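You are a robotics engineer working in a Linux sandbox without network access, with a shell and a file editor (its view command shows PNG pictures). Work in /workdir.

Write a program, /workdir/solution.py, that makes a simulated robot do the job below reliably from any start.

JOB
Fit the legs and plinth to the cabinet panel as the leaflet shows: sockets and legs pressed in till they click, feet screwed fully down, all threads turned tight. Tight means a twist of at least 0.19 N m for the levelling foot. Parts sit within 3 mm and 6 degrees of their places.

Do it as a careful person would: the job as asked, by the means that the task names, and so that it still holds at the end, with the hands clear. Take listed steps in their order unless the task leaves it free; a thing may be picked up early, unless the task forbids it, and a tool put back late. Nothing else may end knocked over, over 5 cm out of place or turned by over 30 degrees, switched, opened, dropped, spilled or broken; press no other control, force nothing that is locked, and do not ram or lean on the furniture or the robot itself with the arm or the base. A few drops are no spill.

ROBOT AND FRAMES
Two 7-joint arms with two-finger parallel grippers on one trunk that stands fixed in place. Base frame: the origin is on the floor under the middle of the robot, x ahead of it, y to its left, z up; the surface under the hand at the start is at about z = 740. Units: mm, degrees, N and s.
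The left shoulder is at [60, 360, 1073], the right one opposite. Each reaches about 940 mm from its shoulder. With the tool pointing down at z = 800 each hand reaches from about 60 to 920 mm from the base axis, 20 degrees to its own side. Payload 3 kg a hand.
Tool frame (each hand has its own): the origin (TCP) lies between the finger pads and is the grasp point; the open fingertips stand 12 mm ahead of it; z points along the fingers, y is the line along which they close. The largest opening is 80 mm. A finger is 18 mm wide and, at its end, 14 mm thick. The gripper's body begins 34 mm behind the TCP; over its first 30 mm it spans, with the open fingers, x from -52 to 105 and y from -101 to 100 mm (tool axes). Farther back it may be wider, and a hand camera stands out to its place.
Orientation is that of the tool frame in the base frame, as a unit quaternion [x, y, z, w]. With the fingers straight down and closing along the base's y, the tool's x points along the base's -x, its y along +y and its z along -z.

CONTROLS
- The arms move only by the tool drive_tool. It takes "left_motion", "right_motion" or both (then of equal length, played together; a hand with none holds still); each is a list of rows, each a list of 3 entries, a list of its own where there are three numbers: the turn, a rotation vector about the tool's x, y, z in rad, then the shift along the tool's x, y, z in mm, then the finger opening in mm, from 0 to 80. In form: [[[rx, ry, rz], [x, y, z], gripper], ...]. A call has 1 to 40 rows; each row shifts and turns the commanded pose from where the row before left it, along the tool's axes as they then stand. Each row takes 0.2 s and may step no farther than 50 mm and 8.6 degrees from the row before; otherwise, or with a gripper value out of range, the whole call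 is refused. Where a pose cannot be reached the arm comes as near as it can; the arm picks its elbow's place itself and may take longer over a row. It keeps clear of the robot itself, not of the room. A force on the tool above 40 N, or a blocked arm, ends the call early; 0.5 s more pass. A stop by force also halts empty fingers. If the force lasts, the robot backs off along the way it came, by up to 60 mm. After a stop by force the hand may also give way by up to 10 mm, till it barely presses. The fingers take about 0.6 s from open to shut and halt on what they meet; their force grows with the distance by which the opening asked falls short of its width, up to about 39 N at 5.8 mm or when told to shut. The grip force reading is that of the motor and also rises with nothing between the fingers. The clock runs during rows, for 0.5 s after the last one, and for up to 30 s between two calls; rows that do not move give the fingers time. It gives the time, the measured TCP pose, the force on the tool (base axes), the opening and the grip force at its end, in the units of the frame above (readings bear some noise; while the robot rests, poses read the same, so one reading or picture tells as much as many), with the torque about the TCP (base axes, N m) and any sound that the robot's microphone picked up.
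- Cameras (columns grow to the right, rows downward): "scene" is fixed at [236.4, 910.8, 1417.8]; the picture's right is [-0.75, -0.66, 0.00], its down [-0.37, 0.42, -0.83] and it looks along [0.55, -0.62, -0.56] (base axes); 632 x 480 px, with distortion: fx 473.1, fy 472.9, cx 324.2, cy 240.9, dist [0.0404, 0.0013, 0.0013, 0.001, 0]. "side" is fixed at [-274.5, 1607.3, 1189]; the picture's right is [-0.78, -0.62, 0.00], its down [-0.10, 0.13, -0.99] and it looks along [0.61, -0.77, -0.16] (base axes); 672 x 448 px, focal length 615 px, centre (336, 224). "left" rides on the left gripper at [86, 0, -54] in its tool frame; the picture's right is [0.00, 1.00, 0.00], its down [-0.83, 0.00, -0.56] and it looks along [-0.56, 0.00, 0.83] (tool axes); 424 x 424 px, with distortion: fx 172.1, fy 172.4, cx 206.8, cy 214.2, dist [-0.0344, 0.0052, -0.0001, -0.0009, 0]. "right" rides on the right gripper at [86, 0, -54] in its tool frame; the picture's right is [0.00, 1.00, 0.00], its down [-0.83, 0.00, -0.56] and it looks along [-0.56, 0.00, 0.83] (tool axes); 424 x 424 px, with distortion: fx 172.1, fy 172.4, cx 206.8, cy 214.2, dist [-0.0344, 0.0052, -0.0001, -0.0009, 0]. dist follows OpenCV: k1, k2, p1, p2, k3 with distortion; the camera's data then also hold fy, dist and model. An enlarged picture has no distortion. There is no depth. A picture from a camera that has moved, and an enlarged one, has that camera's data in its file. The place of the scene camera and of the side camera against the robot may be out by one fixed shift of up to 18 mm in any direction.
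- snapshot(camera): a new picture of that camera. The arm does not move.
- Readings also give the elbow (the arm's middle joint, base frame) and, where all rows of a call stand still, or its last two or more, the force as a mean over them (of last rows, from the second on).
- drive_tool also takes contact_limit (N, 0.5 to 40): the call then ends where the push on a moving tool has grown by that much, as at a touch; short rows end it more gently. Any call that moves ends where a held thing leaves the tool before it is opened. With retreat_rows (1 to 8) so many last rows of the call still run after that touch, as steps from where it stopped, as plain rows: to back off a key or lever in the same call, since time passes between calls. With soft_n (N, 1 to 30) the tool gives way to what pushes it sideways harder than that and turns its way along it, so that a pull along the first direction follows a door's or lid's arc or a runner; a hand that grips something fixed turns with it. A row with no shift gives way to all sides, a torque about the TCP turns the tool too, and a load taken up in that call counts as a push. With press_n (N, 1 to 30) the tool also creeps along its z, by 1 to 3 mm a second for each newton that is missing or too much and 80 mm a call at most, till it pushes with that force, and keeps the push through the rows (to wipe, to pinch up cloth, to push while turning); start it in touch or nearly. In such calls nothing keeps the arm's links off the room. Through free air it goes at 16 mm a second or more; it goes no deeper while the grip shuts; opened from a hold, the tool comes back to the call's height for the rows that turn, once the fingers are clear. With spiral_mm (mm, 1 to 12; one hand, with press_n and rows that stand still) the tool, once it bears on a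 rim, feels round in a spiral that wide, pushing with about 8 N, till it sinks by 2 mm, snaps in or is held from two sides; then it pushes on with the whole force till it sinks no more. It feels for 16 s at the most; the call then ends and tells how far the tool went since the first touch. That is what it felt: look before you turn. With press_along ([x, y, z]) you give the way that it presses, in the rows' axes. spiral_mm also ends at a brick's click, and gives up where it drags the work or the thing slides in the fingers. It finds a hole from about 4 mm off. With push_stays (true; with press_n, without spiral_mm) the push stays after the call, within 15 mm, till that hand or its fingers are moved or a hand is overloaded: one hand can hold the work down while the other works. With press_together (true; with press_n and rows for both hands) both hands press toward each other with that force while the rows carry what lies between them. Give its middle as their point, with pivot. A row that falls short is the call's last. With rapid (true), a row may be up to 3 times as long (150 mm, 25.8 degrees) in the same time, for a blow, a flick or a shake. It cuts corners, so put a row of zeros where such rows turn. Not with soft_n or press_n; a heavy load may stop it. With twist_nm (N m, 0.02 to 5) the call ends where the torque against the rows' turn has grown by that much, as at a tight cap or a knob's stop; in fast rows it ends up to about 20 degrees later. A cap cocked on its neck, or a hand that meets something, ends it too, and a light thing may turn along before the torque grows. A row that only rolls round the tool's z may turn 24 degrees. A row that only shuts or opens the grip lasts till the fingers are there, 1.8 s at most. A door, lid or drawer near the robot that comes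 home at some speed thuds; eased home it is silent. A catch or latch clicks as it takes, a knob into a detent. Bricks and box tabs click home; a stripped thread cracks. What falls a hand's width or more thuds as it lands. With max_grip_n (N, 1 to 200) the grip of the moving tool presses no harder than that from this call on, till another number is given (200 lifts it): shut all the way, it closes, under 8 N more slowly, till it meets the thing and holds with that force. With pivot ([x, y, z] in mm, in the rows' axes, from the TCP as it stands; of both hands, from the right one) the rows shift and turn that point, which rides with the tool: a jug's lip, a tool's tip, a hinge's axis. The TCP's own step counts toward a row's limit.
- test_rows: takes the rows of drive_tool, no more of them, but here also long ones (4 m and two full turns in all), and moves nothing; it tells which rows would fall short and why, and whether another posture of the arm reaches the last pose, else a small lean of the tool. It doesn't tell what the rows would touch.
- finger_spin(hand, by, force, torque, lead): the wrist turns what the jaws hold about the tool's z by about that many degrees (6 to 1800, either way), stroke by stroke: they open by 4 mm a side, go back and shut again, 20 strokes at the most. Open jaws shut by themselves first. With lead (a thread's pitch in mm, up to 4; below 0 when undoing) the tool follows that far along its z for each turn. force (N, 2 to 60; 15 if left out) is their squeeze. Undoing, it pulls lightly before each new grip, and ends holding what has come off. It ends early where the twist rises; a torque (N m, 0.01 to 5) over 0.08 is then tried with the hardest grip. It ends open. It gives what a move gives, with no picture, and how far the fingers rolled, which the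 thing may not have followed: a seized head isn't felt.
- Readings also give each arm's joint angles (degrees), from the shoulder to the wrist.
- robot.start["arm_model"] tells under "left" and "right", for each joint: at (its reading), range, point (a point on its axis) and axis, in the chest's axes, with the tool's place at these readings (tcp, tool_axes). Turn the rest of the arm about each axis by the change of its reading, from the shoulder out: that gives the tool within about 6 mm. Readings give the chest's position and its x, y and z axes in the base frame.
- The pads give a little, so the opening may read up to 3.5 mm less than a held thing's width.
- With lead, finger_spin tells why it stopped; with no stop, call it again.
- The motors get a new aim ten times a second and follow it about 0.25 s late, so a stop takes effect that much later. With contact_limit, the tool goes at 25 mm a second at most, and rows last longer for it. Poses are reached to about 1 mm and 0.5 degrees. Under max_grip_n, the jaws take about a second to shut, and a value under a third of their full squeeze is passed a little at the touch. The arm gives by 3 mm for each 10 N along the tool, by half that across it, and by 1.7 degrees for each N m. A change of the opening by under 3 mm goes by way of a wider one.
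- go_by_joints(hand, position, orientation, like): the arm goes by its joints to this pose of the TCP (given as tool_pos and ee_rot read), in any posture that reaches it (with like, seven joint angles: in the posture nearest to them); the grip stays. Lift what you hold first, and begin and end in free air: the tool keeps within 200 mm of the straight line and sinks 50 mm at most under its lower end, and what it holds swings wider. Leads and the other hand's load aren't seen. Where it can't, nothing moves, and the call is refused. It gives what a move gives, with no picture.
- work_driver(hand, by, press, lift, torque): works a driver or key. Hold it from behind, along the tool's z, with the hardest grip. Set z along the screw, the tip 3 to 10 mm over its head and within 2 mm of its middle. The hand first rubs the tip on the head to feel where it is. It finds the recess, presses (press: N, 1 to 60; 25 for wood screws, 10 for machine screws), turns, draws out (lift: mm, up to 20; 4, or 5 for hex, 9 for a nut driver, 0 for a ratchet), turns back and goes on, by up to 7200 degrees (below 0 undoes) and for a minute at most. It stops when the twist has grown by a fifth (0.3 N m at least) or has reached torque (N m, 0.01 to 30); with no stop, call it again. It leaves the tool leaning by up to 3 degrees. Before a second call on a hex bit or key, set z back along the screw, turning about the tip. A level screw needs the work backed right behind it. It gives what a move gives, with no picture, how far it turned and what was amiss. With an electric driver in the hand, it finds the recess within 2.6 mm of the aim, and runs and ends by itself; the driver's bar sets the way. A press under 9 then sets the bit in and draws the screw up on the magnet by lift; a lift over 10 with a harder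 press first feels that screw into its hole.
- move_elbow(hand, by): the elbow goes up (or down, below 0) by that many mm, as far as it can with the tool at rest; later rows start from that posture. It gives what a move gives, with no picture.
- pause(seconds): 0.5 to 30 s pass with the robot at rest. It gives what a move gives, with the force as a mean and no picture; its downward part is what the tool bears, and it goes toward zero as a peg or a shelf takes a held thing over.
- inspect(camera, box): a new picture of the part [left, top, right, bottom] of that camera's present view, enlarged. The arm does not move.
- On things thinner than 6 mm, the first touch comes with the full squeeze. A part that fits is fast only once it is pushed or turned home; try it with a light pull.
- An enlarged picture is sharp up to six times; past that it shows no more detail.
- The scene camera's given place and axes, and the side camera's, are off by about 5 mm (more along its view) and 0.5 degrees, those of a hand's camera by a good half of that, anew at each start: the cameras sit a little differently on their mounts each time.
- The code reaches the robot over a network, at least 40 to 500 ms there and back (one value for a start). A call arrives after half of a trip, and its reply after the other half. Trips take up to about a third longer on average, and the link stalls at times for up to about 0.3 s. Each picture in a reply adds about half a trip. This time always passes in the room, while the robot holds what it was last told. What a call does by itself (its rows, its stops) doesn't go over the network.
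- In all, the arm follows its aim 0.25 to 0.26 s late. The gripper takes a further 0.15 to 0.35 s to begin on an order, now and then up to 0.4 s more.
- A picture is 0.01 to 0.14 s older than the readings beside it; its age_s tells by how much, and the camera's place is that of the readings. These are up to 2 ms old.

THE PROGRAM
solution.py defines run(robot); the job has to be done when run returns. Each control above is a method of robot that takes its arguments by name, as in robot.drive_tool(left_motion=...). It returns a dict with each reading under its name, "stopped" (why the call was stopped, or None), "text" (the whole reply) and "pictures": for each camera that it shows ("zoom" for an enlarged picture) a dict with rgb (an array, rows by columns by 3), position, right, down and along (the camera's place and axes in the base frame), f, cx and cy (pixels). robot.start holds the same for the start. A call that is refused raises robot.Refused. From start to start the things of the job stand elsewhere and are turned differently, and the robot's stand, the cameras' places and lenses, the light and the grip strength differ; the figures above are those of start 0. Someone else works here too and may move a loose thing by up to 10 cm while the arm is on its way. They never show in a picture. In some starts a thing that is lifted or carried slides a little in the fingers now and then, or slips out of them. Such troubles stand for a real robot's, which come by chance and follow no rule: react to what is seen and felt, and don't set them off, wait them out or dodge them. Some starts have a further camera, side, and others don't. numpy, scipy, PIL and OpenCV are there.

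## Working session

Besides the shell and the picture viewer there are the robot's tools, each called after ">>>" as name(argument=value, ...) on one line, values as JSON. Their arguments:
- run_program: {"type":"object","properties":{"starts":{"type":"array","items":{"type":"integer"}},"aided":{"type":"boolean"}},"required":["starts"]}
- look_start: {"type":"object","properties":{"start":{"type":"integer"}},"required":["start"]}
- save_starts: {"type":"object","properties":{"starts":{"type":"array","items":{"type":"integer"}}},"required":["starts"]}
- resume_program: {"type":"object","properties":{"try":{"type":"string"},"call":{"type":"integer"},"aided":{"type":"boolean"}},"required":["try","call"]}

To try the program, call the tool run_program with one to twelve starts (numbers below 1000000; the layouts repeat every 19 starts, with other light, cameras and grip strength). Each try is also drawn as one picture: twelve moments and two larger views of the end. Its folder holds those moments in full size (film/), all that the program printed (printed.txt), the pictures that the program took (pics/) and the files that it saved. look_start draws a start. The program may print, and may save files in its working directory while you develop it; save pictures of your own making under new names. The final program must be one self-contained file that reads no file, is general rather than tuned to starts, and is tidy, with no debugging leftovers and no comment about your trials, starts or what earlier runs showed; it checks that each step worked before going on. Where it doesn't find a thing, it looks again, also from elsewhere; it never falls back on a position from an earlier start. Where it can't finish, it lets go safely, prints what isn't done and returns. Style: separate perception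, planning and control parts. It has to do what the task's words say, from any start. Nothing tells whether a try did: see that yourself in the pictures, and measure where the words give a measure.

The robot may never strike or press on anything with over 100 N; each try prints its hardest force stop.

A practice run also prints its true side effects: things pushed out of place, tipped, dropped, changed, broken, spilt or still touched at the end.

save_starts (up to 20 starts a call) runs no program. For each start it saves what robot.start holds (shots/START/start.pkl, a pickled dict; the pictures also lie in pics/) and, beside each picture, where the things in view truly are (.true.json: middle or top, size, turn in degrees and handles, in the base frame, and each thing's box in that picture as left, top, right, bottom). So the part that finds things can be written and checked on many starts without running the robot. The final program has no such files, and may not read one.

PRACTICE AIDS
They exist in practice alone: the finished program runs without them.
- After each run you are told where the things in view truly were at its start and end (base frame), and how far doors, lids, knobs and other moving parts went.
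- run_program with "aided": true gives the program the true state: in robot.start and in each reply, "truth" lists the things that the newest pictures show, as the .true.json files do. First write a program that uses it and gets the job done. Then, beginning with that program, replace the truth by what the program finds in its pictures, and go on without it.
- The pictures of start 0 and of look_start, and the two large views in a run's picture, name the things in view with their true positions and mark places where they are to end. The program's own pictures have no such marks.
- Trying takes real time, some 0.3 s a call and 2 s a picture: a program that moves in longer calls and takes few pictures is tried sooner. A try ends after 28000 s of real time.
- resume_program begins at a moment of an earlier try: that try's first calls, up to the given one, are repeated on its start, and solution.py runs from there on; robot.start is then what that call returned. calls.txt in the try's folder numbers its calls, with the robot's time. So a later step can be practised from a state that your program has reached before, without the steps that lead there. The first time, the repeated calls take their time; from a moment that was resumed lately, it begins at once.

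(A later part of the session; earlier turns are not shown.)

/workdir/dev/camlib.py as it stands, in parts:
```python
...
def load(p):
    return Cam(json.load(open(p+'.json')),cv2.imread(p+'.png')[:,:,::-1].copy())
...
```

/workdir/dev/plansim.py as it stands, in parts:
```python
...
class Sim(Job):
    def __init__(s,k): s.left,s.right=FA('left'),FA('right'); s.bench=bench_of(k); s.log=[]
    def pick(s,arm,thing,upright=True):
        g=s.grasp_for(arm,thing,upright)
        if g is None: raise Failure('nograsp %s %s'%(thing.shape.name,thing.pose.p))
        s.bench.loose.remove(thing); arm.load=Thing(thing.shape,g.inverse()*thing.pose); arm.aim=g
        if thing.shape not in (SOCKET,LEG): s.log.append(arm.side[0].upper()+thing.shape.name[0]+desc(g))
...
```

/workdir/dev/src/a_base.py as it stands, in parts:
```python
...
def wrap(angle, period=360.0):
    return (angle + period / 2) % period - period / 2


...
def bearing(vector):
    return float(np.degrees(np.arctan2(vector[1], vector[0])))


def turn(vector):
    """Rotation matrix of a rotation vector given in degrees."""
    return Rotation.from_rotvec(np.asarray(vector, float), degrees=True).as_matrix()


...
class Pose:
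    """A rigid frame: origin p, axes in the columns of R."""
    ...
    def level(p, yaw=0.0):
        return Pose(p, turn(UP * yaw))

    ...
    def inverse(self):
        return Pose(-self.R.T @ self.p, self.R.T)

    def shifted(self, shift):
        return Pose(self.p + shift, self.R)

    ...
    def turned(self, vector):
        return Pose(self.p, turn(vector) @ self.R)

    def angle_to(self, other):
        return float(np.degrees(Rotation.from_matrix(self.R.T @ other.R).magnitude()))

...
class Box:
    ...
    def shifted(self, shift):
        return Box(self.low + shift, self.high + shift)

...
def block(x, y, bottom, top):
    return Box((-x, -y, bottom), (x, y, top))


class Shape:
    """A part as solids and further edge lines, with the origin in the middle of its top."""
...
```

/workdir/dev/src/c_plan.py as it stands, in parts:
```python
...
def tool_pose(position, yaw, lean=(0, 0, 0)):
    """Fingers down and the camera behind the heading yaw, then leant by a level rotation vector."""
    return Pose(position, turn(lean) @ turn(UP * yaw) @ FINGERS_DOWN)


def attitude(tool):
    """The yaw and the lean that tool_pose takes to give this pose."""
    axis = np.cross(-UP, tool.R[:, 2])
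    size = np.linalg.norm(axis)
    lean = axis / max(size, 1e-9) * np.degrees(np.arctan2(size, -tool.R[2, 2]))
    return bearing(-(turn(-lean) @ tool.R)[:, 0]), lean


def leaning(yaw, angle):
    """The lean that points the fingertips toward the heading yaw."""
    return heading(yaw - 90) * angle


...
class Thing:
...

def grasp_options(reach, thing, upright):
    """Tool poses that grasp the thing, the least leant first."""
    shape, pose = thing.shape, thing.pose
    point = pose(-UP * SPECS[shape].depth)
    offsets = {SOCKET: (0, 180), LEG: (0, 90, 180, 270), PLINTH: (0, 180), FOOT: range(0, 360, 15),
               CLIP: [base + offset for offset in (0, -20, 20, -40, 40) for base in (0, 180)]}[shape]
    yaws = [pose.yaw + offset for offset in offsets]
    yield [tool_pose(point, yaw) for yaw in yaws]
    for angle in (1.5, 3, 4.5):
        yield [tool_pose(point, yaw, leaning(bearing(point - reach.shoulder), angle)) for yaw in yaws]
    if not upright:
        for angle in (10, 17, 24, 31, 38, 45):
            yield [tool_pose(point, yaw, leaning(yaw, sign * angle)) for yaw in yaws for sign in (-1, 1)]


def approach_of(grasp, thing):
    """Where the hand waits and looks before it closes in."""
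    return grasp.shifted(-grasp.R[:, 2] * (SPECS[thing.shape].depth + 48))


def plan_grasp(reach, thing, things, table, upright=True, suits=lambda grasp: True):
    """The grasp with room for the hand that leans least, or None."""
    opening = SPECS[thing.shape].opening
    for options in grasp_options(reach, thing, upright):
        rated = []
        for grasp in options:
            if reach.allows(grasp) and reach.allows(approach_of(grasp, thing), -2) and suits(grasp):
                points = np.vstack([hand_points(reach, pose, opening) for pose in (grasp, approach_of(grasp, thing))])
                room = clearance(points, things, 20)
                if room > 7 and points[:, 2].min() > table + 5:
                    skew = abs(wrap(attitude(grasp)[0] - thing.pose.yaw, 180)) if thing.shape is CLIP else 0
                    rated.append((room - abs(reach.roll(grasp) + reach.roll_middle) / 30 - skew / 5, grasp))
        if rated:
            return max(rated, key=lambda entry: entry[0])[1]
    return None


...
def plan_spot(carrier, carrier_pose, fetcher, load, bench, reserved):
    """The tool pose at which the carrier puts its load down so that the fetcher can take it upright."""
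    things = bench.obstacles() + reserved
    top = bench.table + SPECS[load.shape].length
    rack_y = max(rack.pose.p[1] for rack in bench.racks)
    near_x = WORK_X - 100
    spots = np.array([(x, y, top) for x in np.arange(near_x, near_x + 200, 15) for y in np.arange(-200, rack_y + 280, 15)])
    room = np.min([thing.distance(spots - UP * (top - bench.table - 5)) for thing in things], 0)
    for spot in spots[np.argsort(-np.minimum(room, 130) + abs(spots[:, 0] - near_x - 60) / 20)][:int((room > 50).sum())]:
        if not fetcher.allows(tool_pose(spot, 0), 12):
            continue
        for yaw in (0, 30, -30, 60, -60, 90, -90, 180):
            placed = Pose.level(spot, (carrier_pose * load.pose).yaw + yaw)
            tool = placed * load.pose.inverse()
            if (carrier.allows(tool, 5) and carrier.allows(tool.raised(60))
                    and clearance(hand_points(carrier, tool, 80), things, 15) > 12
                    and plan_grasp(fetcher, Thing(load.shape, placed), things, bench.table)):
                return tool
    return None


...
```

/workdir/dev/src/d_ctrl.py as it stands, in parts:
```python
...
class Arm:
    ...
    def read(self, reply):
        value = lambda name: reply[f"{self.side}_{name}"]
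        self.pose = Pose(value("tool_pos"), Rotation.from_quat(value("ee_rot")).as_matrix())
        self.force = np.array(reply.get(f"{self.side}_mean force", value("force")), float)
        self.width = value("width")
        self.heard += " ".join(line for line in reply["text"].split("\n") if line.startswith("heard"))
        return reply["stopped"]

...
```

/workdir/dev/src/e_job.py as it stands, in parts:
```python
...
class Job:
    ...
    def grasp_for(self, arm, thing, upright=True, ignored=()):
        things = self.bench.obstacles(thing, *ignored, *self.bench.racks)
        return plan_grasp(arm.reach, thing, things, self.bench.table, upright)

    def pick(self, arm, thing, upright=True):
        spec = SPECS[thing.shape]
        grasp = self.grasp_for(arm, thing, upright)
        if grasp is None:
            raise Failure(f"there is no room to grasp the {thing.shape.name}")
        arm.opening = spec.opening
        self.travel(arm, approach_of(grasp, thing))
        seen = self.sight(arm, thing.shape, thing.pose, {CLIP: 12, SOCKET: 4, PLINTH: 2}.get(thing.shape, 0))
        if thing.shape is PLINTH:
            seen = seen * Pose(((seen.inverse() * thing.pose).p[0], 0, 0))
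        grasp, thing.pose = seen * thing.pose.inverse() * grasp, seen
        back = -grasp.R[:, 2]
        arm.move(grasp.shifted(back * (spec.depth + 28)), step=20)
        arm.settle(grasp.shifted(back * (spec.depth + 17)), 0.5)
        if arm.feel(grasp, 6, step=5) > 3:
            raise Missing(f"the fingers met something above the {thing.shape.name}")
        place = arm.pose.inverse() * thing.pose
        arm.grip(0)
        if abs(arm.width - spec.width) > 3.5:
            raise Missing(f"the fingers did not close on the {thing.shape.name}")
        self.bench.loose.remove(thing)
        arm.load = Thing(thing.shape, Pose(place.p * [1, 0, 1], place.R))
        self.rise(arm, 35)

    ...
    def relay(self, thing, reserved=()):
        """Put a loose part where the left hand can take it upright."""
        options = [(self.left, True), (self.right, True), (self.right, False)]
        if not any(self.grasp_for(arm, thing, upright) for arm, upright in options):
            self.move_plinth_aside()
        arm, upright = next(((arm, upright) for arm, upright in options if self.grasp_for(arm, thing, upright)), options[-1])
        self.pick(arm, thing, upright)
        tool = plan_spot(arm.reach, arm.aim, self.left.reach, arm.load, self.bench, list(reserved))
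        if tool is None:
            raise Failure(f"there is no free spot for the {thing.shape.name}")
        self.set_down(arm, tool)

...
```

```bash
cd /workdir; python - <<'E'
s=open('/workdir/dev/src/c_plan.py').read()
a=s.index('def grasp_options'); b=s.index('def approach_of')
s=s[:a]+'''def grasp_options(reach, thing, final):
    """Tool poses that grasp the thing, the least leant first; a final grasp is one that can also fit it."""
    shape, pose = thing.shape, thing.pose
    point = pose(-UP * SPECS[shape].depth)
    outward = bearing(point - reach.shoulder)
    if shape is FOOT:
        yaws = [outward + offset for offset in range(0, 360, 15)]
    elif shape is CLIP:
        yaws = [pose.yaw + side + offset for offset in (0, -20, 20, -40, 40) for side in ((0,) if final else (0, 180))]
    else:
        yaws = [pose.yaw + offset for offset in range(0, 360, 90 if shape is LEG else 180)]
    yield [tool_pose(point, yaw) for yaw in yaws]
    if shape in (SOCKET, LEG):
        for angle in (1.5, 3, 4.5):
            yield [tool_pose(point, yaw, leaning(outward, angle)) for yaw in yaws]
    if not final:
        for angle, short in [(angle, 0) for angle in range(5, 45, 6)] + [(42, 4), (48, 4), (48, 8)]:
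            tools = [tool_pose(point, yaw, leaning(yaw, sign * angle)) for yaw in yaws for sign in (-1, 1)]
            yield [tool.shifted(-tool.R[:, 2] * short) for tool in tools]


def between_pads(shape, place):
    """Where the closing pads bring a part that lay at place in the tool frame."""
    place = Pose(place.p, turn([np.degrees(np.arctan2(-place.R[1, 2], -place.R[2, 2])), 0, 0]) @ place.R)
    if shape in (SOCKET, PLINTH):
        place = place.turned(-UP * wrap(place.yaw, 90))
    return place.shifted([0, -place.p[1], 0])


'''+s[b:]
s=s.replace("def plan_grasp(reach, thing, things, table, upright=True, suits=lambda grasp: True):","def plan_grasp(reach, thing, things, table, final=True):").replace("grasp_options(reach, thing, upright)","grasp_options(reach, thing, final)").replace(" and suits(grasp):",":")
s=s.replace("spots[np.argsort(-np.minimum(room, 130) + abs(spots[:, 0] - near_x - 60) / 20)][:int((room > 50).sum())]:","spots[np.argsort(cost)][:int((room > 50).sum())]:")
s=s.replace("    for spot in spots[np.argsort(cost)]","    cost = -np.minimum(room, 115) + abs(spots[:, 0] - near_x - 50) / 5 + abs(spots[:, 1] - carrier_pose.p[1]) / 50\n    for spot in spots[np.argsort(cost)]")
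open('/workdir/dev/src/c_plan.py','w').write(s)
s=open('/workdir/dev/src/e_job.py').read()
s=s.replace("Thing(thing.shape, Pose(place.p * [1, 0, 1], place.R))","Thing(thing.shape, between_pads(thing.shape, place))").replace("upright=True","final=True").replace("thing, upright)","thing, final)").replace("table, upright)","table, final)").replace("arm, upright","arm, final")
s=s.replace("options = [(self.left, True), (self.right, True), (self.right, False)]","options = [(self.left, True), (self.right, False), (self.left, False)]")
open('/workdir/dev/src/e_job.py','w').write(s)
E
python dev/plansim.py 6 9 12 13 17 | cut -c1-250
python - <<'E'
exec(open('/workdir/dev/off.py').read())
t=tool_pose((0,0,0),90,leaning(5,3)); p=between_pads(SOCKET,t.inverse()*Pose.level((0.5,0,1),91)); print(p.p,p.R)
E
cat > dev/hooks.py <<'E'


# ---------------- development hooks ----------------
import time as _time, pickle as _pickle, traceback as _tb
np.set_printoptions(suppress=True, precision=2, linewidth=250)
_LOG = open('log.txt', 'w'); _S = dict(n=0, clock=0, truth=[], job=None, k=0)
def _log(*a): print(*a, file=_LOG, flush=True)
class _Robot:
    def __init__(s, r): s.r = r; s.start = r.start; s.Refused = r.Refused
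    def __getattr__(s, name):
        def call(**k):
            r = getattr(s.r, name)(**k); _S['n'] += 1; _S['clock'] = r.get('clock', _S['clock']); _S['reply'] = r
            if r.get('truth') and name in ('snapshot', 'inspect'): _S['truth'] = r['truth']
            if name == 'finger_spin': _log('   spin', r['stopped'], [l for l in r['text'].split('\n') if l.startswith(('fingers', 'strokes', 'heard'))], r['left_tool_pos'])
            return r
        return call
_drive = Arm.drive
def _d(self, poses, **k):
    try: return _drive(self, poses, **k)
    finally:
        r = _S['reply']; g = poses[-1]; y, l = attitude(g)
        _log(f"{_S['n']:4d} {self.side[0]} n{len(poses)} {g.p.round(1)} y{y:.0f} l{np.linalg.norm(l):.1f} e{self.pose.p - g.p} {Rotation.from_matrix(self.pose.R @ g.R.T).as_rotvec(degrees=True)} F{self.force.round(1)} w{self.width}", k or '', (r['stopped'] or '')[:110], *[l for l in r['text'].split('\n') if l.startswith('heard')])
Arm.drive = _d
def _true(shape, pose):
    n = {'leg': 'tube', 'panel': 'panel', 'plinth': 'cabinet plinth'}.get(shape.name, shape.name)
    T = [t for t in _S['truth'] if n in t['name']]
    if not T: return ''
    c = pose({'clip': [8, 0, -9], 'plinth': [0, 3, -70], 'panel': [0, 0, -9]}.get(shape.name, -UP * SPECS[shape].length / 2 if shape in SPECS else np.zeros(3)))
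    t = min(T, key=lambda t: np.linalg.norm(c - t['centre']))
    return f"est-true {c - t['centre']} yaw {wrap(pose.yaw - t['yaw'], 90):.1f} truetilt {t['tilt']}"
def _wrapfit(name):
    f = globals()[name]
    def g(shape, guess, views, *a, **k):
        p, q = f(shape, guess, views, *a, **k)
        if not _S.get('quiet'):
            _log(f"{_S['n']:4d}   {name} {shape.name} {p.p} d{p.p - guess.p} yaw{p.yaw:.1f} dang{p.angle_to(guess):.1f} tilt{p.tilt:.1f} q{q:.2f}", _true(shape, p))
            vs = views if isinstance(views, list) else [views]
            _pickle.dump(dict(n=_S['n'], shape=shape.name, guess=(guess.p, guess.R), pose=(p.p, p.R), q=q, cam=(vs[-1].camera.p, vs[-1].camera.R), screens=[(s.name, x.p, x.R) for s, x in vs[-1].screens], width=_S['job'].left.width), _FITS); _FITS.flush()
        return p, q
    globals()[name] = g
_FITS = open('fits.pkl', 'wb')
_wrapfit('locate'); _wrapfit('locate_held')
def _quiet(name):
    f = globals()[name]
    def g(*a, **k):
        _S['quiet'] = True
        try: return f(*a, **k)
        finally: _S['quiet'] = False
    globals()[name] = g
_quiet('sight_holes')
_cal = calibrate
def calibrate(*a):
    m, p, e = _cal(*a); _log('   calibrate', len(a[1]), m.p, Rotation.from_matrix(m.R).as_rotvec(degrees=True), p.p, round(p.yaw, 2), round(e, 2)); return m, p, e
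_steps = Job.steps
def _state(job):
    P = lambda p: (p.p, p.R); T = lambda t: t and (t.shape.name, P(t.pose), t.shape.solids[0].high[0] if t.shape.name == 'rack' else 0); b = job.bench
    return dict(panel=b.panel and P(b.panel), fitted=[(s.name, k, P(p)) for (s, k), p in b.fitted.items()], loose=[T(t) for t in b.loose], racks=[T(t) for t in b.racks],
                arms={a.side: (P(a.aim), P(a.mount), a.opening, T(a.load)) for a in (job.left, job.right)}, n=_S['n'])
def _st(self):
    _S['job'] = self
    if _RESUME: _restore(self, _RESUME)
    for name, step in _steps(self):
        if _RESUME and _RESUME['step']:
            if name != _RESUME['step']: continue
            _RESUME['step'] = None
        _log('=====', name, 'call', _S['n'], 'clock', _S['clock'], 'cpu', round(_time.process_time()))
        _pickle.dump((name, _state(self)), _STATES); _STATES.flush()
        if name == _STOP: return
        yield name, step
_STATES = open('states.pkl', 'wb')
Job.steps = _st
def _restore(job, st):
    SH = {s.name: s for s in SPECS}; P = lambda p: Pose(*p); b = job.bench
    T = lambda t: t and Thing(SH[t[0]] if t[0] != 'rack' else Shape('rack', [block(t[2], 32, -26, 0)]), P(t[1]))
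    b.panel = P(st['panel']); b.fitted = {(SH[s], k): P(p) for s, k, p in st['fitted']}; b.loose = [T(t) for t in st['loose']]; b.racks = [T(t) for t in st['racks']]
    for a in (job.left, job.right):
        aim, m, a.opening, load = st['arms'][a.side]; a.aim, a.mount, a.load = P(aim), P(m), T(load)
_run = run
def run(robot):
    try: _run(_Robot(robot))
    except Exception: _log(_tb.format_exc()); print(_tb.format_exc()[-500:])
    _log('END call', _S['n'], 'clock', _S['clock'], 'cpu', round(_time.process_time()))
E
cat > dev/build.py <<'E'
"""build.py [final] | [stop=NAME] [resume=RUN:STEP] [extra=FILE]"""
import sys,glob,pickle,base64
src=''.join(open(f).read() for f in sorted(glob.glob('/workdir/dev/src/[a-y]_*.py')))
o=dict(a.split('=',1) for a in sys.argv[1:] if '=' in a)
if 'final' not in sys.argv:
    res='None'
    if 'resume' in o:
        run,step=o['resume'].split(':'); f=open(f'/workdir/runs/{run}/states.pkl','rb')
        while True:
            name,st=pickle.load(f)
            if name==step: break
        st['step']=step; print('resume at call',st['n'])
        res='__import__("pickle").loads(__import__("base64").b64decode(%r))'%base64.b64encode(pickle.dumps(st))
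    if 'extra' in o: src+='\n'+open(o['extra']).read()
    src+=f'\n_STOP={o.get("stop")!r}\n_RESUME={res}\n'+open('/workdir/dev/hooks.py').read()
open('/workdir/solution.py','w').write(src); compile(src,'s','exec')
E
python dev/build.py
```

```text
6 Lc-128/0 >635,685 Lc-128/0 Lc-100/0 Lf-31/0 Rf-70/23 >635,-65 Lf-36/0 Rf39/0 >635,-50 Lf-35/0 Rf171/48 >635,-50 Lf-35/0 Rp-0/0 P-0/0 14
9 Lc-53/0 Lc-71/0 Lf-30/0 Rf-70/29 >635,-65 Lf-36/0 Rf40/5 >635,-50 Lf-35/0 Rf-172/48 >635,-50 Lf-35/0 Rp-0/0 P-0/0 12
12 Lc-90/0 >635,685 Rf-169/29 >620,-95 Lc-93/0 Lc-90/0 Lf-69/0 Lf-30/0 Rf-70/17 >635,-65 Lf-36/0 Rf-10/29 >635,-50 Lf-35/0 Rp-0/0 P-0/0 14
13 Lc-84/0 Rp-0/0 >732,-360 Lc-78/0 Lf-30/0 Rf20/0 >635,-65 Lf-36/0 Rf-156/41 >635,-50 Lf-35/0 Rf16/0 >635,-65 Lf-36/0 Rp-0/0 P-0/0 7
17 Lc-104/0 Rp-0/0 >732,-360 Rc70/0 >590,-95 Lc-150/0 Lf-32/0 Lf-39/0 Rf8/17 >635,-50 Lf-35/0 Rf16/23 >635,-65 Lf-36/0 Rp-0/0 P-0/0 9
[-0.    0.   -0.97] [[-1. -0. -0.]
 [ 0.  1. -0.]
 [ 0. -0. -1.]]
```

>>> run_program(starts=[0], aided=true)

```text
start 0: the program ran to its end; ended at 211 s after 98 calls; force stops 0; side effects: unit socket1 is still touched; picture: runs/012_start0/film.png
truly, at the start (base frame, mm): cabinet bottom panel middle [765.0, 187.0, 749.0], turned -80.0 degrees; plinth clip middle [579.0, -23.0, 749.0], turned -91.0 degrees; plinth clip middle [586.0, -149.0, 749.0], turned -93.0 degrees; cabinet plinth middle [732.0, -207.0, 816.0], turned -90.0 degrees; leg socket middle [611.0, 430.0, 767.0], turned -90.0 degrees; leg tube middle [613.0, 530.0, 806.0], turned -90.0 degrees; levelling foot middle [697.0, -37.0, 762.0], turned -77.0 degrees; leg socket middle [695.0, 430.0, 767.0], turned -90.0 degrees; leg tube middle [689.0, 530.0, 806.0], turned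 -90.0 degrees; levelling foot middle [711.0, -141.0, 762.0], turned -85.0 degrees; leg socket middle [779.0, 430.0, 767.0], turned -90.0 degrees; leg tube middle [765.0, 530.0, 806.0], turned -90.0 degrees; levelling foot middle [842.0, -39.0, 762.0], turned -101.0 degrees; leg socket middle [863.0, 430.0, 767.0], turned -90.0 degrees; leg tube middle [841.0, 530.0, 806.0], turned -90.0 degrees; levelling foot middle [821.0, -125.0, 762.0], turned -77.0 degrees
truly, at the end (base frame, mm): cabinet bottom panel middle [698.0, 203.0, 749.0], turned -177.0 degrees; plinth clip middle [579.0, -23.0, 749.0], turned -91.0 degrees; plinth clip middle [586.0, -149.0, 749.0], turned -93.0 degrees; cabinet plinth middle [732.0, -207.0, 816.0], turned -90.0 degrees; leg socket middle [588.0, 278.0, 768.0], turned 3.0 degrees; leg tube middle [613.0, 530.0, 806.0], turned -90.0 degrees; levelling foot middle [697.0, -37.0, 762.0], turned -77.0 degrees; leg socket middle [799.0, 287.0, 813.0], turned -177.0 degrees; leg tube middle [689.0, 530.0, 806.0], turned -90.0 degrees; levelling foot middle [711.0, -141.0, 762.0], turned -85.0 degrees; leg socket middle [779.0, 430.0, 767.0], turned -90.0 degrees; leg tube middle [765.0, 530.0, 806.0], turned -90.0 degrees; levelling foot middle [842.0, -39.0, 762.0], turned -101.0 degrees; leg socket middle [863.0, 430.0, 767.0], turned -90.0 degrees; leg tube middle [841.0, 530.0, 806.0], turned -90.0 degrees; levelling foot middle [821.0, -125.0, 762.0], turned -77.0 degrees
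mbda: self.fit_socket(station)
                                           ~~~~~~~~~~~~~~~^^^^^^^^^
  File "solution.py", line 1305, in fit_socket
    self.click_in(SOCKET, station, HOLE_PAIR, 11)
    ~~~~~~~~~~~~~^^^^^^^^^^^^^^^^^^^^^^^^^^^^^^^^
  File "solution.py", line 1278, in click_in
    self.enter(tool, drop, 7)
    ~~~~~~~~~~^^^^^^^^^^^^^^^
  File "solution.py", line 1271, in enter
    raise Failure(f"the {arm.load.shape.name} did not go in")
<run_path>.Failure: the socket did not go in
```

```bash
cd /workdir; ls runs/012_start0; cut -c1-200 runs/012_start0/log.txt | head -110
```

```text
calls.txt
film
film.png
fits.pkl
log.txt
pics
printed.txt
solution.py
states.pkl
===== finding the parts call 2 clock 0 cpu 1
   3 r n11 [ 420. -520. 1080.] y-0 l0.0 e[-2.4 -0.8 -1. ] [0.11 0.   0.  ] F[-0.5  0.6  0.7] w79.9  
   4 l n10 [ 660.  520. 1020.] y-0 l0.0 e[-1.7  2.2  0. ] [0. 0. 0.] F[ 0.2  0.7 -0.2] w80.3  
   6 l n5 [ 760.  380. 1020.] y-0 l0.0 e[ 0.3  1.1 -0.4] [0. 0. 0.] F[0.5 0.  0.3] w80.3  
   8 l n6 [ 680.  200. 1020.] y-0 l0.0 e[-0.6 -1.5 -1.4] [0. 0. 0.] F[-0.1  0.3  0.1] w80.3  
  10 l n15 [781.  233.1 913.6] y70 l15.0 e[-0.94 -1.44  0.02] [ 0.14 -0.02  0.04] F[ 0.  -0.6 -0.8] w80.3  
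  12 l n13 [721.3 187.1 928.1] y0 l15.0 e[ 0.21 -0.52  0.  ] [0.1  0.07 0.13] F[-0.3  0.   0.1] w80.3  
  14 l n14 [765.9 177.7 914. ] y-80 l0.0 e[-0.85  0.4  -0.2 ] [-0.18  0.15  0.23] F[-0.3 -0.3  0.4] w80.3  
  16 l n12 [755.3 183.9 914. ] y-160 l0.0 e[-0.3  -0.15 -0.3 ] [ 0.25 -0.07  0.04] F[ 0.5 -0.3  0.1] w80.3  
   calibrate 30 [-1.46 -1.36  2.39] [-0.13 -0.13  0.41] [764.98 187.13 757.55] -80.81 0.16
   calibrate 30 [-1.42 -1.39  2.38] [-0.14 -0.14  0.41] [764.97 187.13 757.54] -80.81 0.14
  18 l n27 [ 430.  560. 1080.] y-0 l0.0 e[ 0.2 -1.1 -0.3] [0.23 0.   0.11] F[-0.4 -0.1  0.1] w80.3  
  19 r n22 [695.2 129.7 913.5] y20 l0.0 e[0.82 1.12 1.36] [ 0.07  0.25 -0.08] F[ 0.6 -0.1 -0.1] w79.9  
  21 r n12 [738.  127.6 927.6] y85 l15.0 e[ 0.3   0.2  -0.24] [-0.28  0.11 -0.05] F[-0.2  0.4  0.7] w79.9  
  23 r n12 [688.6 138.  913.5] y150 l0.0 e[-0.84  0.58  0.56] [ 0.17  0.19 -0.02] F[-0.6 -1.  -0.7] w79.9  
   calibrate 20 [ 2.79 -1.34 -0.5 ] [-0.05  0.24  0.12] [765.38 187.2  757.55] -80.44 0.15
   calibrate 20 [ 2.7  -1.33 -0.54] [-0.05  0.29  0.06] [765.33 187.22 757.55] -80.38 0.19
  25 r n25 [ 660.  -20. 1020.] y-0 l0.0 e[ 1.4 -0.6  0. ] [0. 0. 0.] F[-0.1  0.  -0.5] w79.9  
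  27 r n4 [ 740. -120. 1020.] y-0 l0.0 e[ 1.   0.5 -0.4] [0.   0.11 0.  ] F[ 0.   1.3 -0.2] w79.9  
  29 r n4 [ 620. -130. 1020.] y-0 l0.0 e[0.3 0.6 0.7] [0.   0.   0.11] F[-0.3 -0.1 -0.6] w79.9  
  30   locate plinth [ 732.37 -210.13  885.55] d[ 0.37 -2.13  0.  ] yaw-0.0 dang0.0 tilt0.0 q0.70 est-true [ 0.37 -0.13 -0.45] yaw -0.0 truetilt 0
===== the first socket call 30 clock 63.2 cpu 33
  31 r n14 [ 420. -520. 1080.] y-0 l0.0 e[0.2 0.3 0.3] [0.   0.11 0.11] F[-0.4  0.5 -0.5] w79.9  
  32 l n20 [611.3 430.3 835.5] y90 l0.0 e[ 1.37 -2.63  1.25] [0.   0.16 0.  ] F[ 0.1 -0.1 -0.4] w55.9  
  33   locate socket [610.36 430.26 787.55] d[-0.97 -0.07  0.  ] yaw89.7 dang0.3 tilt0.0 q0.58 est-true [-0.64  0.26  0.05] yaw -0.3 truetilt 0
  34 l n3 [610.4 430.3 815.5] y90 l0.0 e[ 0.74 -2.16  1.25] [0.  0.  0.3] F[0.6 0.  0.4] w55.9  
  35 l n3 [610.4 430.3 804.5] y90 l0.0 e[ 0.14 -1.76  0.35] [0.  0.  0.3] F[-0.6 -0.4 -0.3] w55.9  
  36 l n4 [610.4 430.3 786.5] y90 l0.0 e[-0.46 -0.76  0.05] [0.   0.   0.14] F[-0.2  1.2  0. ] w55.9 {'contact_limit': 6} 
  37 l n2 [610.4 430.3 786.5] y90 l0.0 e[-0.46 -0.76  0.25] [ 0.08 -0.08 -0.18] F[-0.2  0.1  0. ] w33.2  
  38 l n4 [610.4 430.3 821.5] y90 l0.0 e[-1.36 -0.06  0.75] [ 0.   0.  -0.1] F[ 0.   0.6 -1.3] w33.2  
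  39 l n27 [703.9  71.1 867.6] y-80 l0.0 e[-1.78  0.62  0.6 ] [ 0.03 -0.32  0.51] F[-0.3 -0.1 -1. ] w33.2  
  40   locate_held socket [702.41  70.56 869.03] d[ 0.19 -0.39 -0.12] yaw-80.9 dang1.1 tilt0.2 q0.63 est-true [ 0.44 -0.38 -0.47] yaw 0.1 truetilt 0
  41   locate hole pair [703.77  69.96 757.55] d[-0.24 -0.37  0.  ] yaw-80.4 dang0.0 tilt0.0 q0.48 
  42 l n6 [703.4  71.1 819.7] y-79 l0.3 e[-0.84  0.5  -1.01] [-0.06 -0.17 -0.14] F[ 0.  -0.4 -0.5] w33.2  
  43 l n2 [703.4  71.1 809.7] y-79 l0.3 e[-0.44  0.1  -0.61] [-0.13 -0.26 -0.14] F[ 0.1 -0.1 -0.9] w33.2  
  44 l n2 [703.4  71.1 803.7] y-79 l0.3 e[0.16 0.1  0.09] [ 0.32  0.11 -0.14] F[ 0.8 -0.1 -1.3] w33.2  
  45 l n2 [703.4  71.1 800.7] y-79 l0.3 e[-0.04 -0.1  -0.01] [ 0.23  0.18 -0.14] F[-0.3  0.1 -0.7] w33.2  
  46 l n10 [703.4  71.1 786.7] y-79 l0.3 e[-0.14  0.    7.69] [-0.18  0.23 -0.3 ] F[ 0.8  0.  -1.4] w33.2 {'contact_limit': 7} stopped in row 9 (left hand): the force on the tool changed by as much as
  47 l n2 [703.4  71.1 798.4] y-79 l0.3 e[-1.03  0.42  0.8 ] [-0.18  0.23  0.18] F[-0.8  0.8 -0.9] w33.2  
  48 l n2 [704.7  71.1 800.7] y-79 l0.3 e[-0.94  0.4   0.29] [-0.18  0.23  0.18] F[ 0.  -1.1  0.6] w33.2  
  49 l n10 [704.7  71.1 786.7] y-79 l0.3 e[-0.74 -0.6   9.39] [-0.18  0.23 -0.14] F[-0.3  0.6  0. ] w33.2 {'contact_limit': 7} stopped in row 7 (left hand): the force on the tool changed by as much as
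  50 l n2 [704.6  71.2 800.1] y-79 l0.3 e[-0.28 -0.46 -0.  ] [-0.18  0.23  0.51] F[0.1 0.4 0.1] w33.2  
  51 l n2 [702.1  71.1 800.7] y-79 l0.3 e[ 0.66 -0.2  -0.51] [-0.18  0.23  0.43] F[-1.2  0.2 -0.7] w33.2  
  52 l n10 [702.1  71.1 786.7] y-79 l0.3 e[ 0.66 -0.2   6.69] [-0.07 -0.01 -0.46] F[ 1.7 -0.1 -2.6] w33.2 {'contact_limit': 7} stopped in row 9 (left hand): the force on the tool changed by as much as
  53 l n3 [702.4  71.1 792. ] y-79 l0.3 e[ 0.48 -0.16  1.39] [-0.07 -0.01 -0.46] F[-0.7  0.7  2.1] w33.2  
  54 l n3 [702.3  71.1 790.6] y-79 l0.3 e[ 0.56 -0.35  2.69] [-0.07 -0.01 -0.46] F[-0.8  0.7  4.6] w33.2  
  55 l n3 [702.2  71.2 789.2] y-79 l0.3 e[ 0.55 -0.33  4.09] [-0.22 -0.18 -0.46] F[-0.3  0.5  7.2] w33.2  
  56 l n3 [702.2  71.3 787.8] y-79 l0.3 e[ 0.59 -0.39  5.29] [-0.22 -0.18 -0.46] F[-0.8  0.4  8.9] w33.2  
  57 l n3 [702.1  71.3 786.4] y-79 l0.3 e[ 0.59 -0.33  5.79] [-0.15 -0.1  -0.55] F[-1.4  1.3 11.4] w33.2  
  58 l n3 [701.9  71.5 785. ] y-79 l0.3 e[ 0.76 -0.59  6.79] [-0.15 -0.1  -0.55] F[-1.9  1.1 13. ] w33.2  
  59 l n3 [701.7  71.6 783.6] y-79 l0.3 e[ 0.89 -0.92  7.59] [-0.22 -0.18 -0.46] F[-2.9  2.1 15.2] w33.2  
  60 l n3 [701.4  71.9 782.2] y-79 l0.3 e[ 1.23 -1.18  8.69] [-0.22 -0.18 -0.46] F[-3.9  2.2 16.9] w33.2  
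  61 l n3 [700.9  72.1 780.8] y-79 l0.3 e[ 1.7  -1.24  9.79] [-0.28 -0.43 -0.46] F[-2.9  0.8 18.2] w33.2  
  62 l n3 [700.6  72.2 779.4] y-79 l0.3 e[ 1.74 -1.34  7.99] [-0.19 -0.51 -0.46] F[ 0.3  0.8 13.9] w33.2   heard: snap
  63 l n2 [700.6  72.2 787.4] y-79 l0.3 e[ 0.74 -0.74  0.1 ] [-0.37 -0.36 -0.46] F[ 3.  -1.4 -0.2] w33.2  
  65 l n45 [587.8 278.4 787.4] y-179 l0.3 e[ 2.81 -0.16 -0.4 ] [ 0.12 -0.53 -0.03] F[ 2.9  0.7 -2. ] w33.4  
  66 l n2 [587.8 278.4 787.4] y-179 l0.3 e[ 1.21 -0.66 -0.3 ] [-0.11 -0.07 -0.03] F[0.6 0.3 0.1] w56.5  
  67 l n4 [587.9 278.5 832.4] y-179 l0.3 e[ 1.17 -0.04 -0.7 ] [-0.11 -0.07 -0.03] F[ 0.7 -0.6 -0.5] w56.5  
  68 l n31 [ 663.2  195.6 1013.5] y-0 l0.0 e[ 1.43  0.53 -0.85] [0.11 0.23 0.23] F[-0.2 -0.3  0.7] w56.5  
  69   locate panel [697.62 202.14 757.55] d[7.62 6.57 0.  ] yaw-177.6 dang2.4 tilt0.0 q0.81 est-true [-0.38 -0.86 -0.45] yaw -0.6 truetilt 0
===== socket 1 call 69 clock 163.5 cpu 35
  70 l n18 [695.3 429.5 835.5] y88 l0.0 e[ 2.17 -1.1  -1.65] [0.   0.16 0.22] F[-0.6  0.5 -0.4] w56.5  
  71   locate socket [694.51 430.38 787.55] d[-0.83  0.88  0.  ] yaw89.7 dang1.7 tilt0.0 q0.58 est-true [-0.49  0.38  0.05] yaw -0.3 truetilt 0
  72 l n3 [694.5 430.4 815.5] y90 l0.0 e[ 1.29 -1.28 -2.05] [0.   0.16 0.12] F[0.7 0.3 0.1] w56.5  
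  73 l n3 [694.5 430.4 804.5] y90 l0.0 e[ 1.69 -0.68 -1.95] [0.   0.16 0.12] F[-0.1  0.3  0.4] w56.5  
  74 l n4 [694.5 430.4 786.5] y90 l0.0 e[-0.21  0.02 -0.15] [0.   0.16 0.12] F[ 0.2 -0.8  0.3] w56.5 {'contact_limit': 6} 
  75 l n2 [694.5 430.4 786.5] y90 l0.0 e[-0.21  0.12  0.05] [0.   0.16 0.12] F[-0.1  0.  -0.2] w33.2  
  76 l n4 [694.5 430.4 821.5] y90 l0.0 e[-0.01  0.82 -0.85] [0.   0.16 0.12] F[ 0.   0.7 -0.9] w33.2  
  77 l n16 [799.3 286.4 867.4] y2 l0.0 e[-0.15  0.81 -0.5 ] [ 0.01 -0.46  0.28] F[-0.6 -0.1 -0.2] w33.2  
  78   locate_held socket [798.76 287.56 868.15] d[-0.32  0.36  0.1 ] yaw2.7 dang0.5 tilt0.4 q0.69 est-true [-0.17  0.42 -0.35] yaw -0.3 truetilt 1
  79   locate hole pair [799.03 288.28 757.55] d[-0.21  1.9   0.  ] yaw-177.6 dang0.0 tilt0.0 q0.48 
  80 l n6 [799.4 287.9 819.3] y2 l0.5 e[-1.07  1.67  0.7 ] [-0.05  0.03 -0.15] F[ 0.1 -0.3 -0.4] w33.2  
  81 l n3 [799.4 287.9 809.3] y2 l0.5 e[ 0.73 -0.03 -0.8 ] [-0.05  0.03  0.08] F[ 0.2 -0.4 -0.5] w33.2  
  82 l n2 [799.4 287.9 803.3] y2 l0.5 e[0.83 0.07 0.3 ] [-0.05  0.03  0.08] F[-0.4 -1.4  0.4] w33.2  
  83 l n2 [799.4 287.9 800.3] y2 l0.5 e[0.03 0.87 0.3 ] [-0.05  0.03  0.08] F[-0.3  0.2 -0.4] w33.2  
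  84 l n10 [799.4 287.9 786.3] y2 l0.5 e[0.43 0.47 7.4 ] [-0.05  0.03  0.31] F[ 1.  -1.  -1.8] w33.2 {'contact_limit': 7} stopped in row 8 (left hand): the force on the tool changed by as much as was 
  85 l n2 [799.4 288.  797.7] y2 l0.5 e[1.03 0.05 0.09] [-0.16 -0.08  0.08] F[-0.2  0.  -0.5] w33.2  
  86 l n2 [800.7 287.9 800.3] y2 l0.5 e[ 0.43 -0.73  0.1 ] [-0.16 -0.08  0.08] F[-0.4  0.4  0. ] w33.2  
  87 l n10 [800.7 287.9 786.3] y2 l0.5 e[-0.27  0.17  9.6 ] [-0.05 -0.08  0.19] F[-0.8 -0.7  1. ] w33.2 {'contact_limit': 7} stopped in row 8 (left hand): the force on the tool changed by as much as w
  88 l n2 [800.7 287.8 799.9] y2 l0.5 e[-0.14  1.09 -0.19] [-0.05 -0.08  0.08] F[ 0.2  1.4 -0.4] w33.2  
  89 l n2 [798.1 287.9 800.3] y2 l0.5 e[-0.17  1.17  0.4 ] [-0.05 -0.08  0.08] F[ 0.  -0.6 -0.1] w33.2  
  90 l n10 [798.1 287.9 786.3] y2 l0.5 e[0.73 0.37 7.7 ] [-0.04 -0.31  0.42] F[0.7 0.4 0.4] w33.2 {'contact_limit': 7} stopped in row 9 (left hand): the force on the tool changed by as much as was ask
  91 l n2 [798.  288.1 798. ] y2 l0.5 e[-0.05  0.21  0.2 ] [-0.16 -0.31  0.31] F[ 0.1  0.2 -0.4] w33.2  
  92 l n2 [799.4 289.2 800.3] y2 l0.5 e[0.03 0.37 0.6 ] [-0.04 -0.31  0.31] F[-0.1  0.1 -1.1] w33.2  
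  93 l n10 [799.4 289.2 786.3] y2 l0.5 e[-0.57 -0.13  9.7 ] [-0.05 -0.2   0.42] F[-1.4 -0.1 -0.7] w33.2 {'contact_limit': 7} stopped in row 7 (left hand): the force on the tool changed by as much as w
  94 l n2 [799.4 289.3 800. ] y2 l0.5 e[-0.27 -0.29 -0.1 ] [-0.04 -0.31  0.31] F[ 0.1 -0.8 -1.4] w33.2  
  95 l n2 [799.4 286.6 800.3] y2 l0.5 e[ 0.03 -0.03 -0.3 ] [-0.04 -0.31  0.31] F[ 0.5  0.6 -0.6] w33.2  
  96 l n10 [799.4 286.6 786.3] y2 l0.5 e[ 0.93 -0.23 11.3 ] [0.29 0.04 0.19] F[-0.5  0.3  0.1] w33.2 {'contact_limit': 7} stopped in row 7 (left hand): the force on the tool changed by as much as was 
  97 l n2 [799.4 286.6 801.6] y2 l0.5 e[-0.27 -0.02 -0.5 ] [ 0.18 -0.08  0.19] F[ 0.2  0.3 -0.4] w33.2  
  98 l n4 [799.4 286.6 832.6] y2 l0.5 e[ 0.53  0.68 -0.3 ] [ 0.18 -0.08  0.19] F[-0.5 -0.1 -1.1] w33.2  
Traceback (most recent call last):
  File "solution.py", line 1435, in run
    try: _run(_Robot(robot))
         ~~~~^^^^^^^^^^^^^^^
  File "solution.py", line 1352, in run
    step()
    ~~~~^^
  File "solution.py", line 1341, in <lambda>
    yield f"socket {station + 1}", lambda: self.fit_socket(station)
                                           ~~~~~~~~~~~~~~~^^^^^^^^^
  File "solution.py", line 1305, in fit_socket
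    self.click_in(SOCKET, station, HOLE_PAIR, 11)
    ~~~~~~~~~~~~~^^^^^^^^^^^^^^^^^^^^^^^^^^^^^^^^
  File "solution.py", line 1278, in click_in
    self.enter(tool, drop, 7)
    ~~~~~~~~~~^^^^^^^^^^^^^^^
  File "solution.py", line 1271, in enter
    raise Failure(f"the {arm.load.shape.name} did not go in")
<run_path>.Failure: the socket did not go in
```

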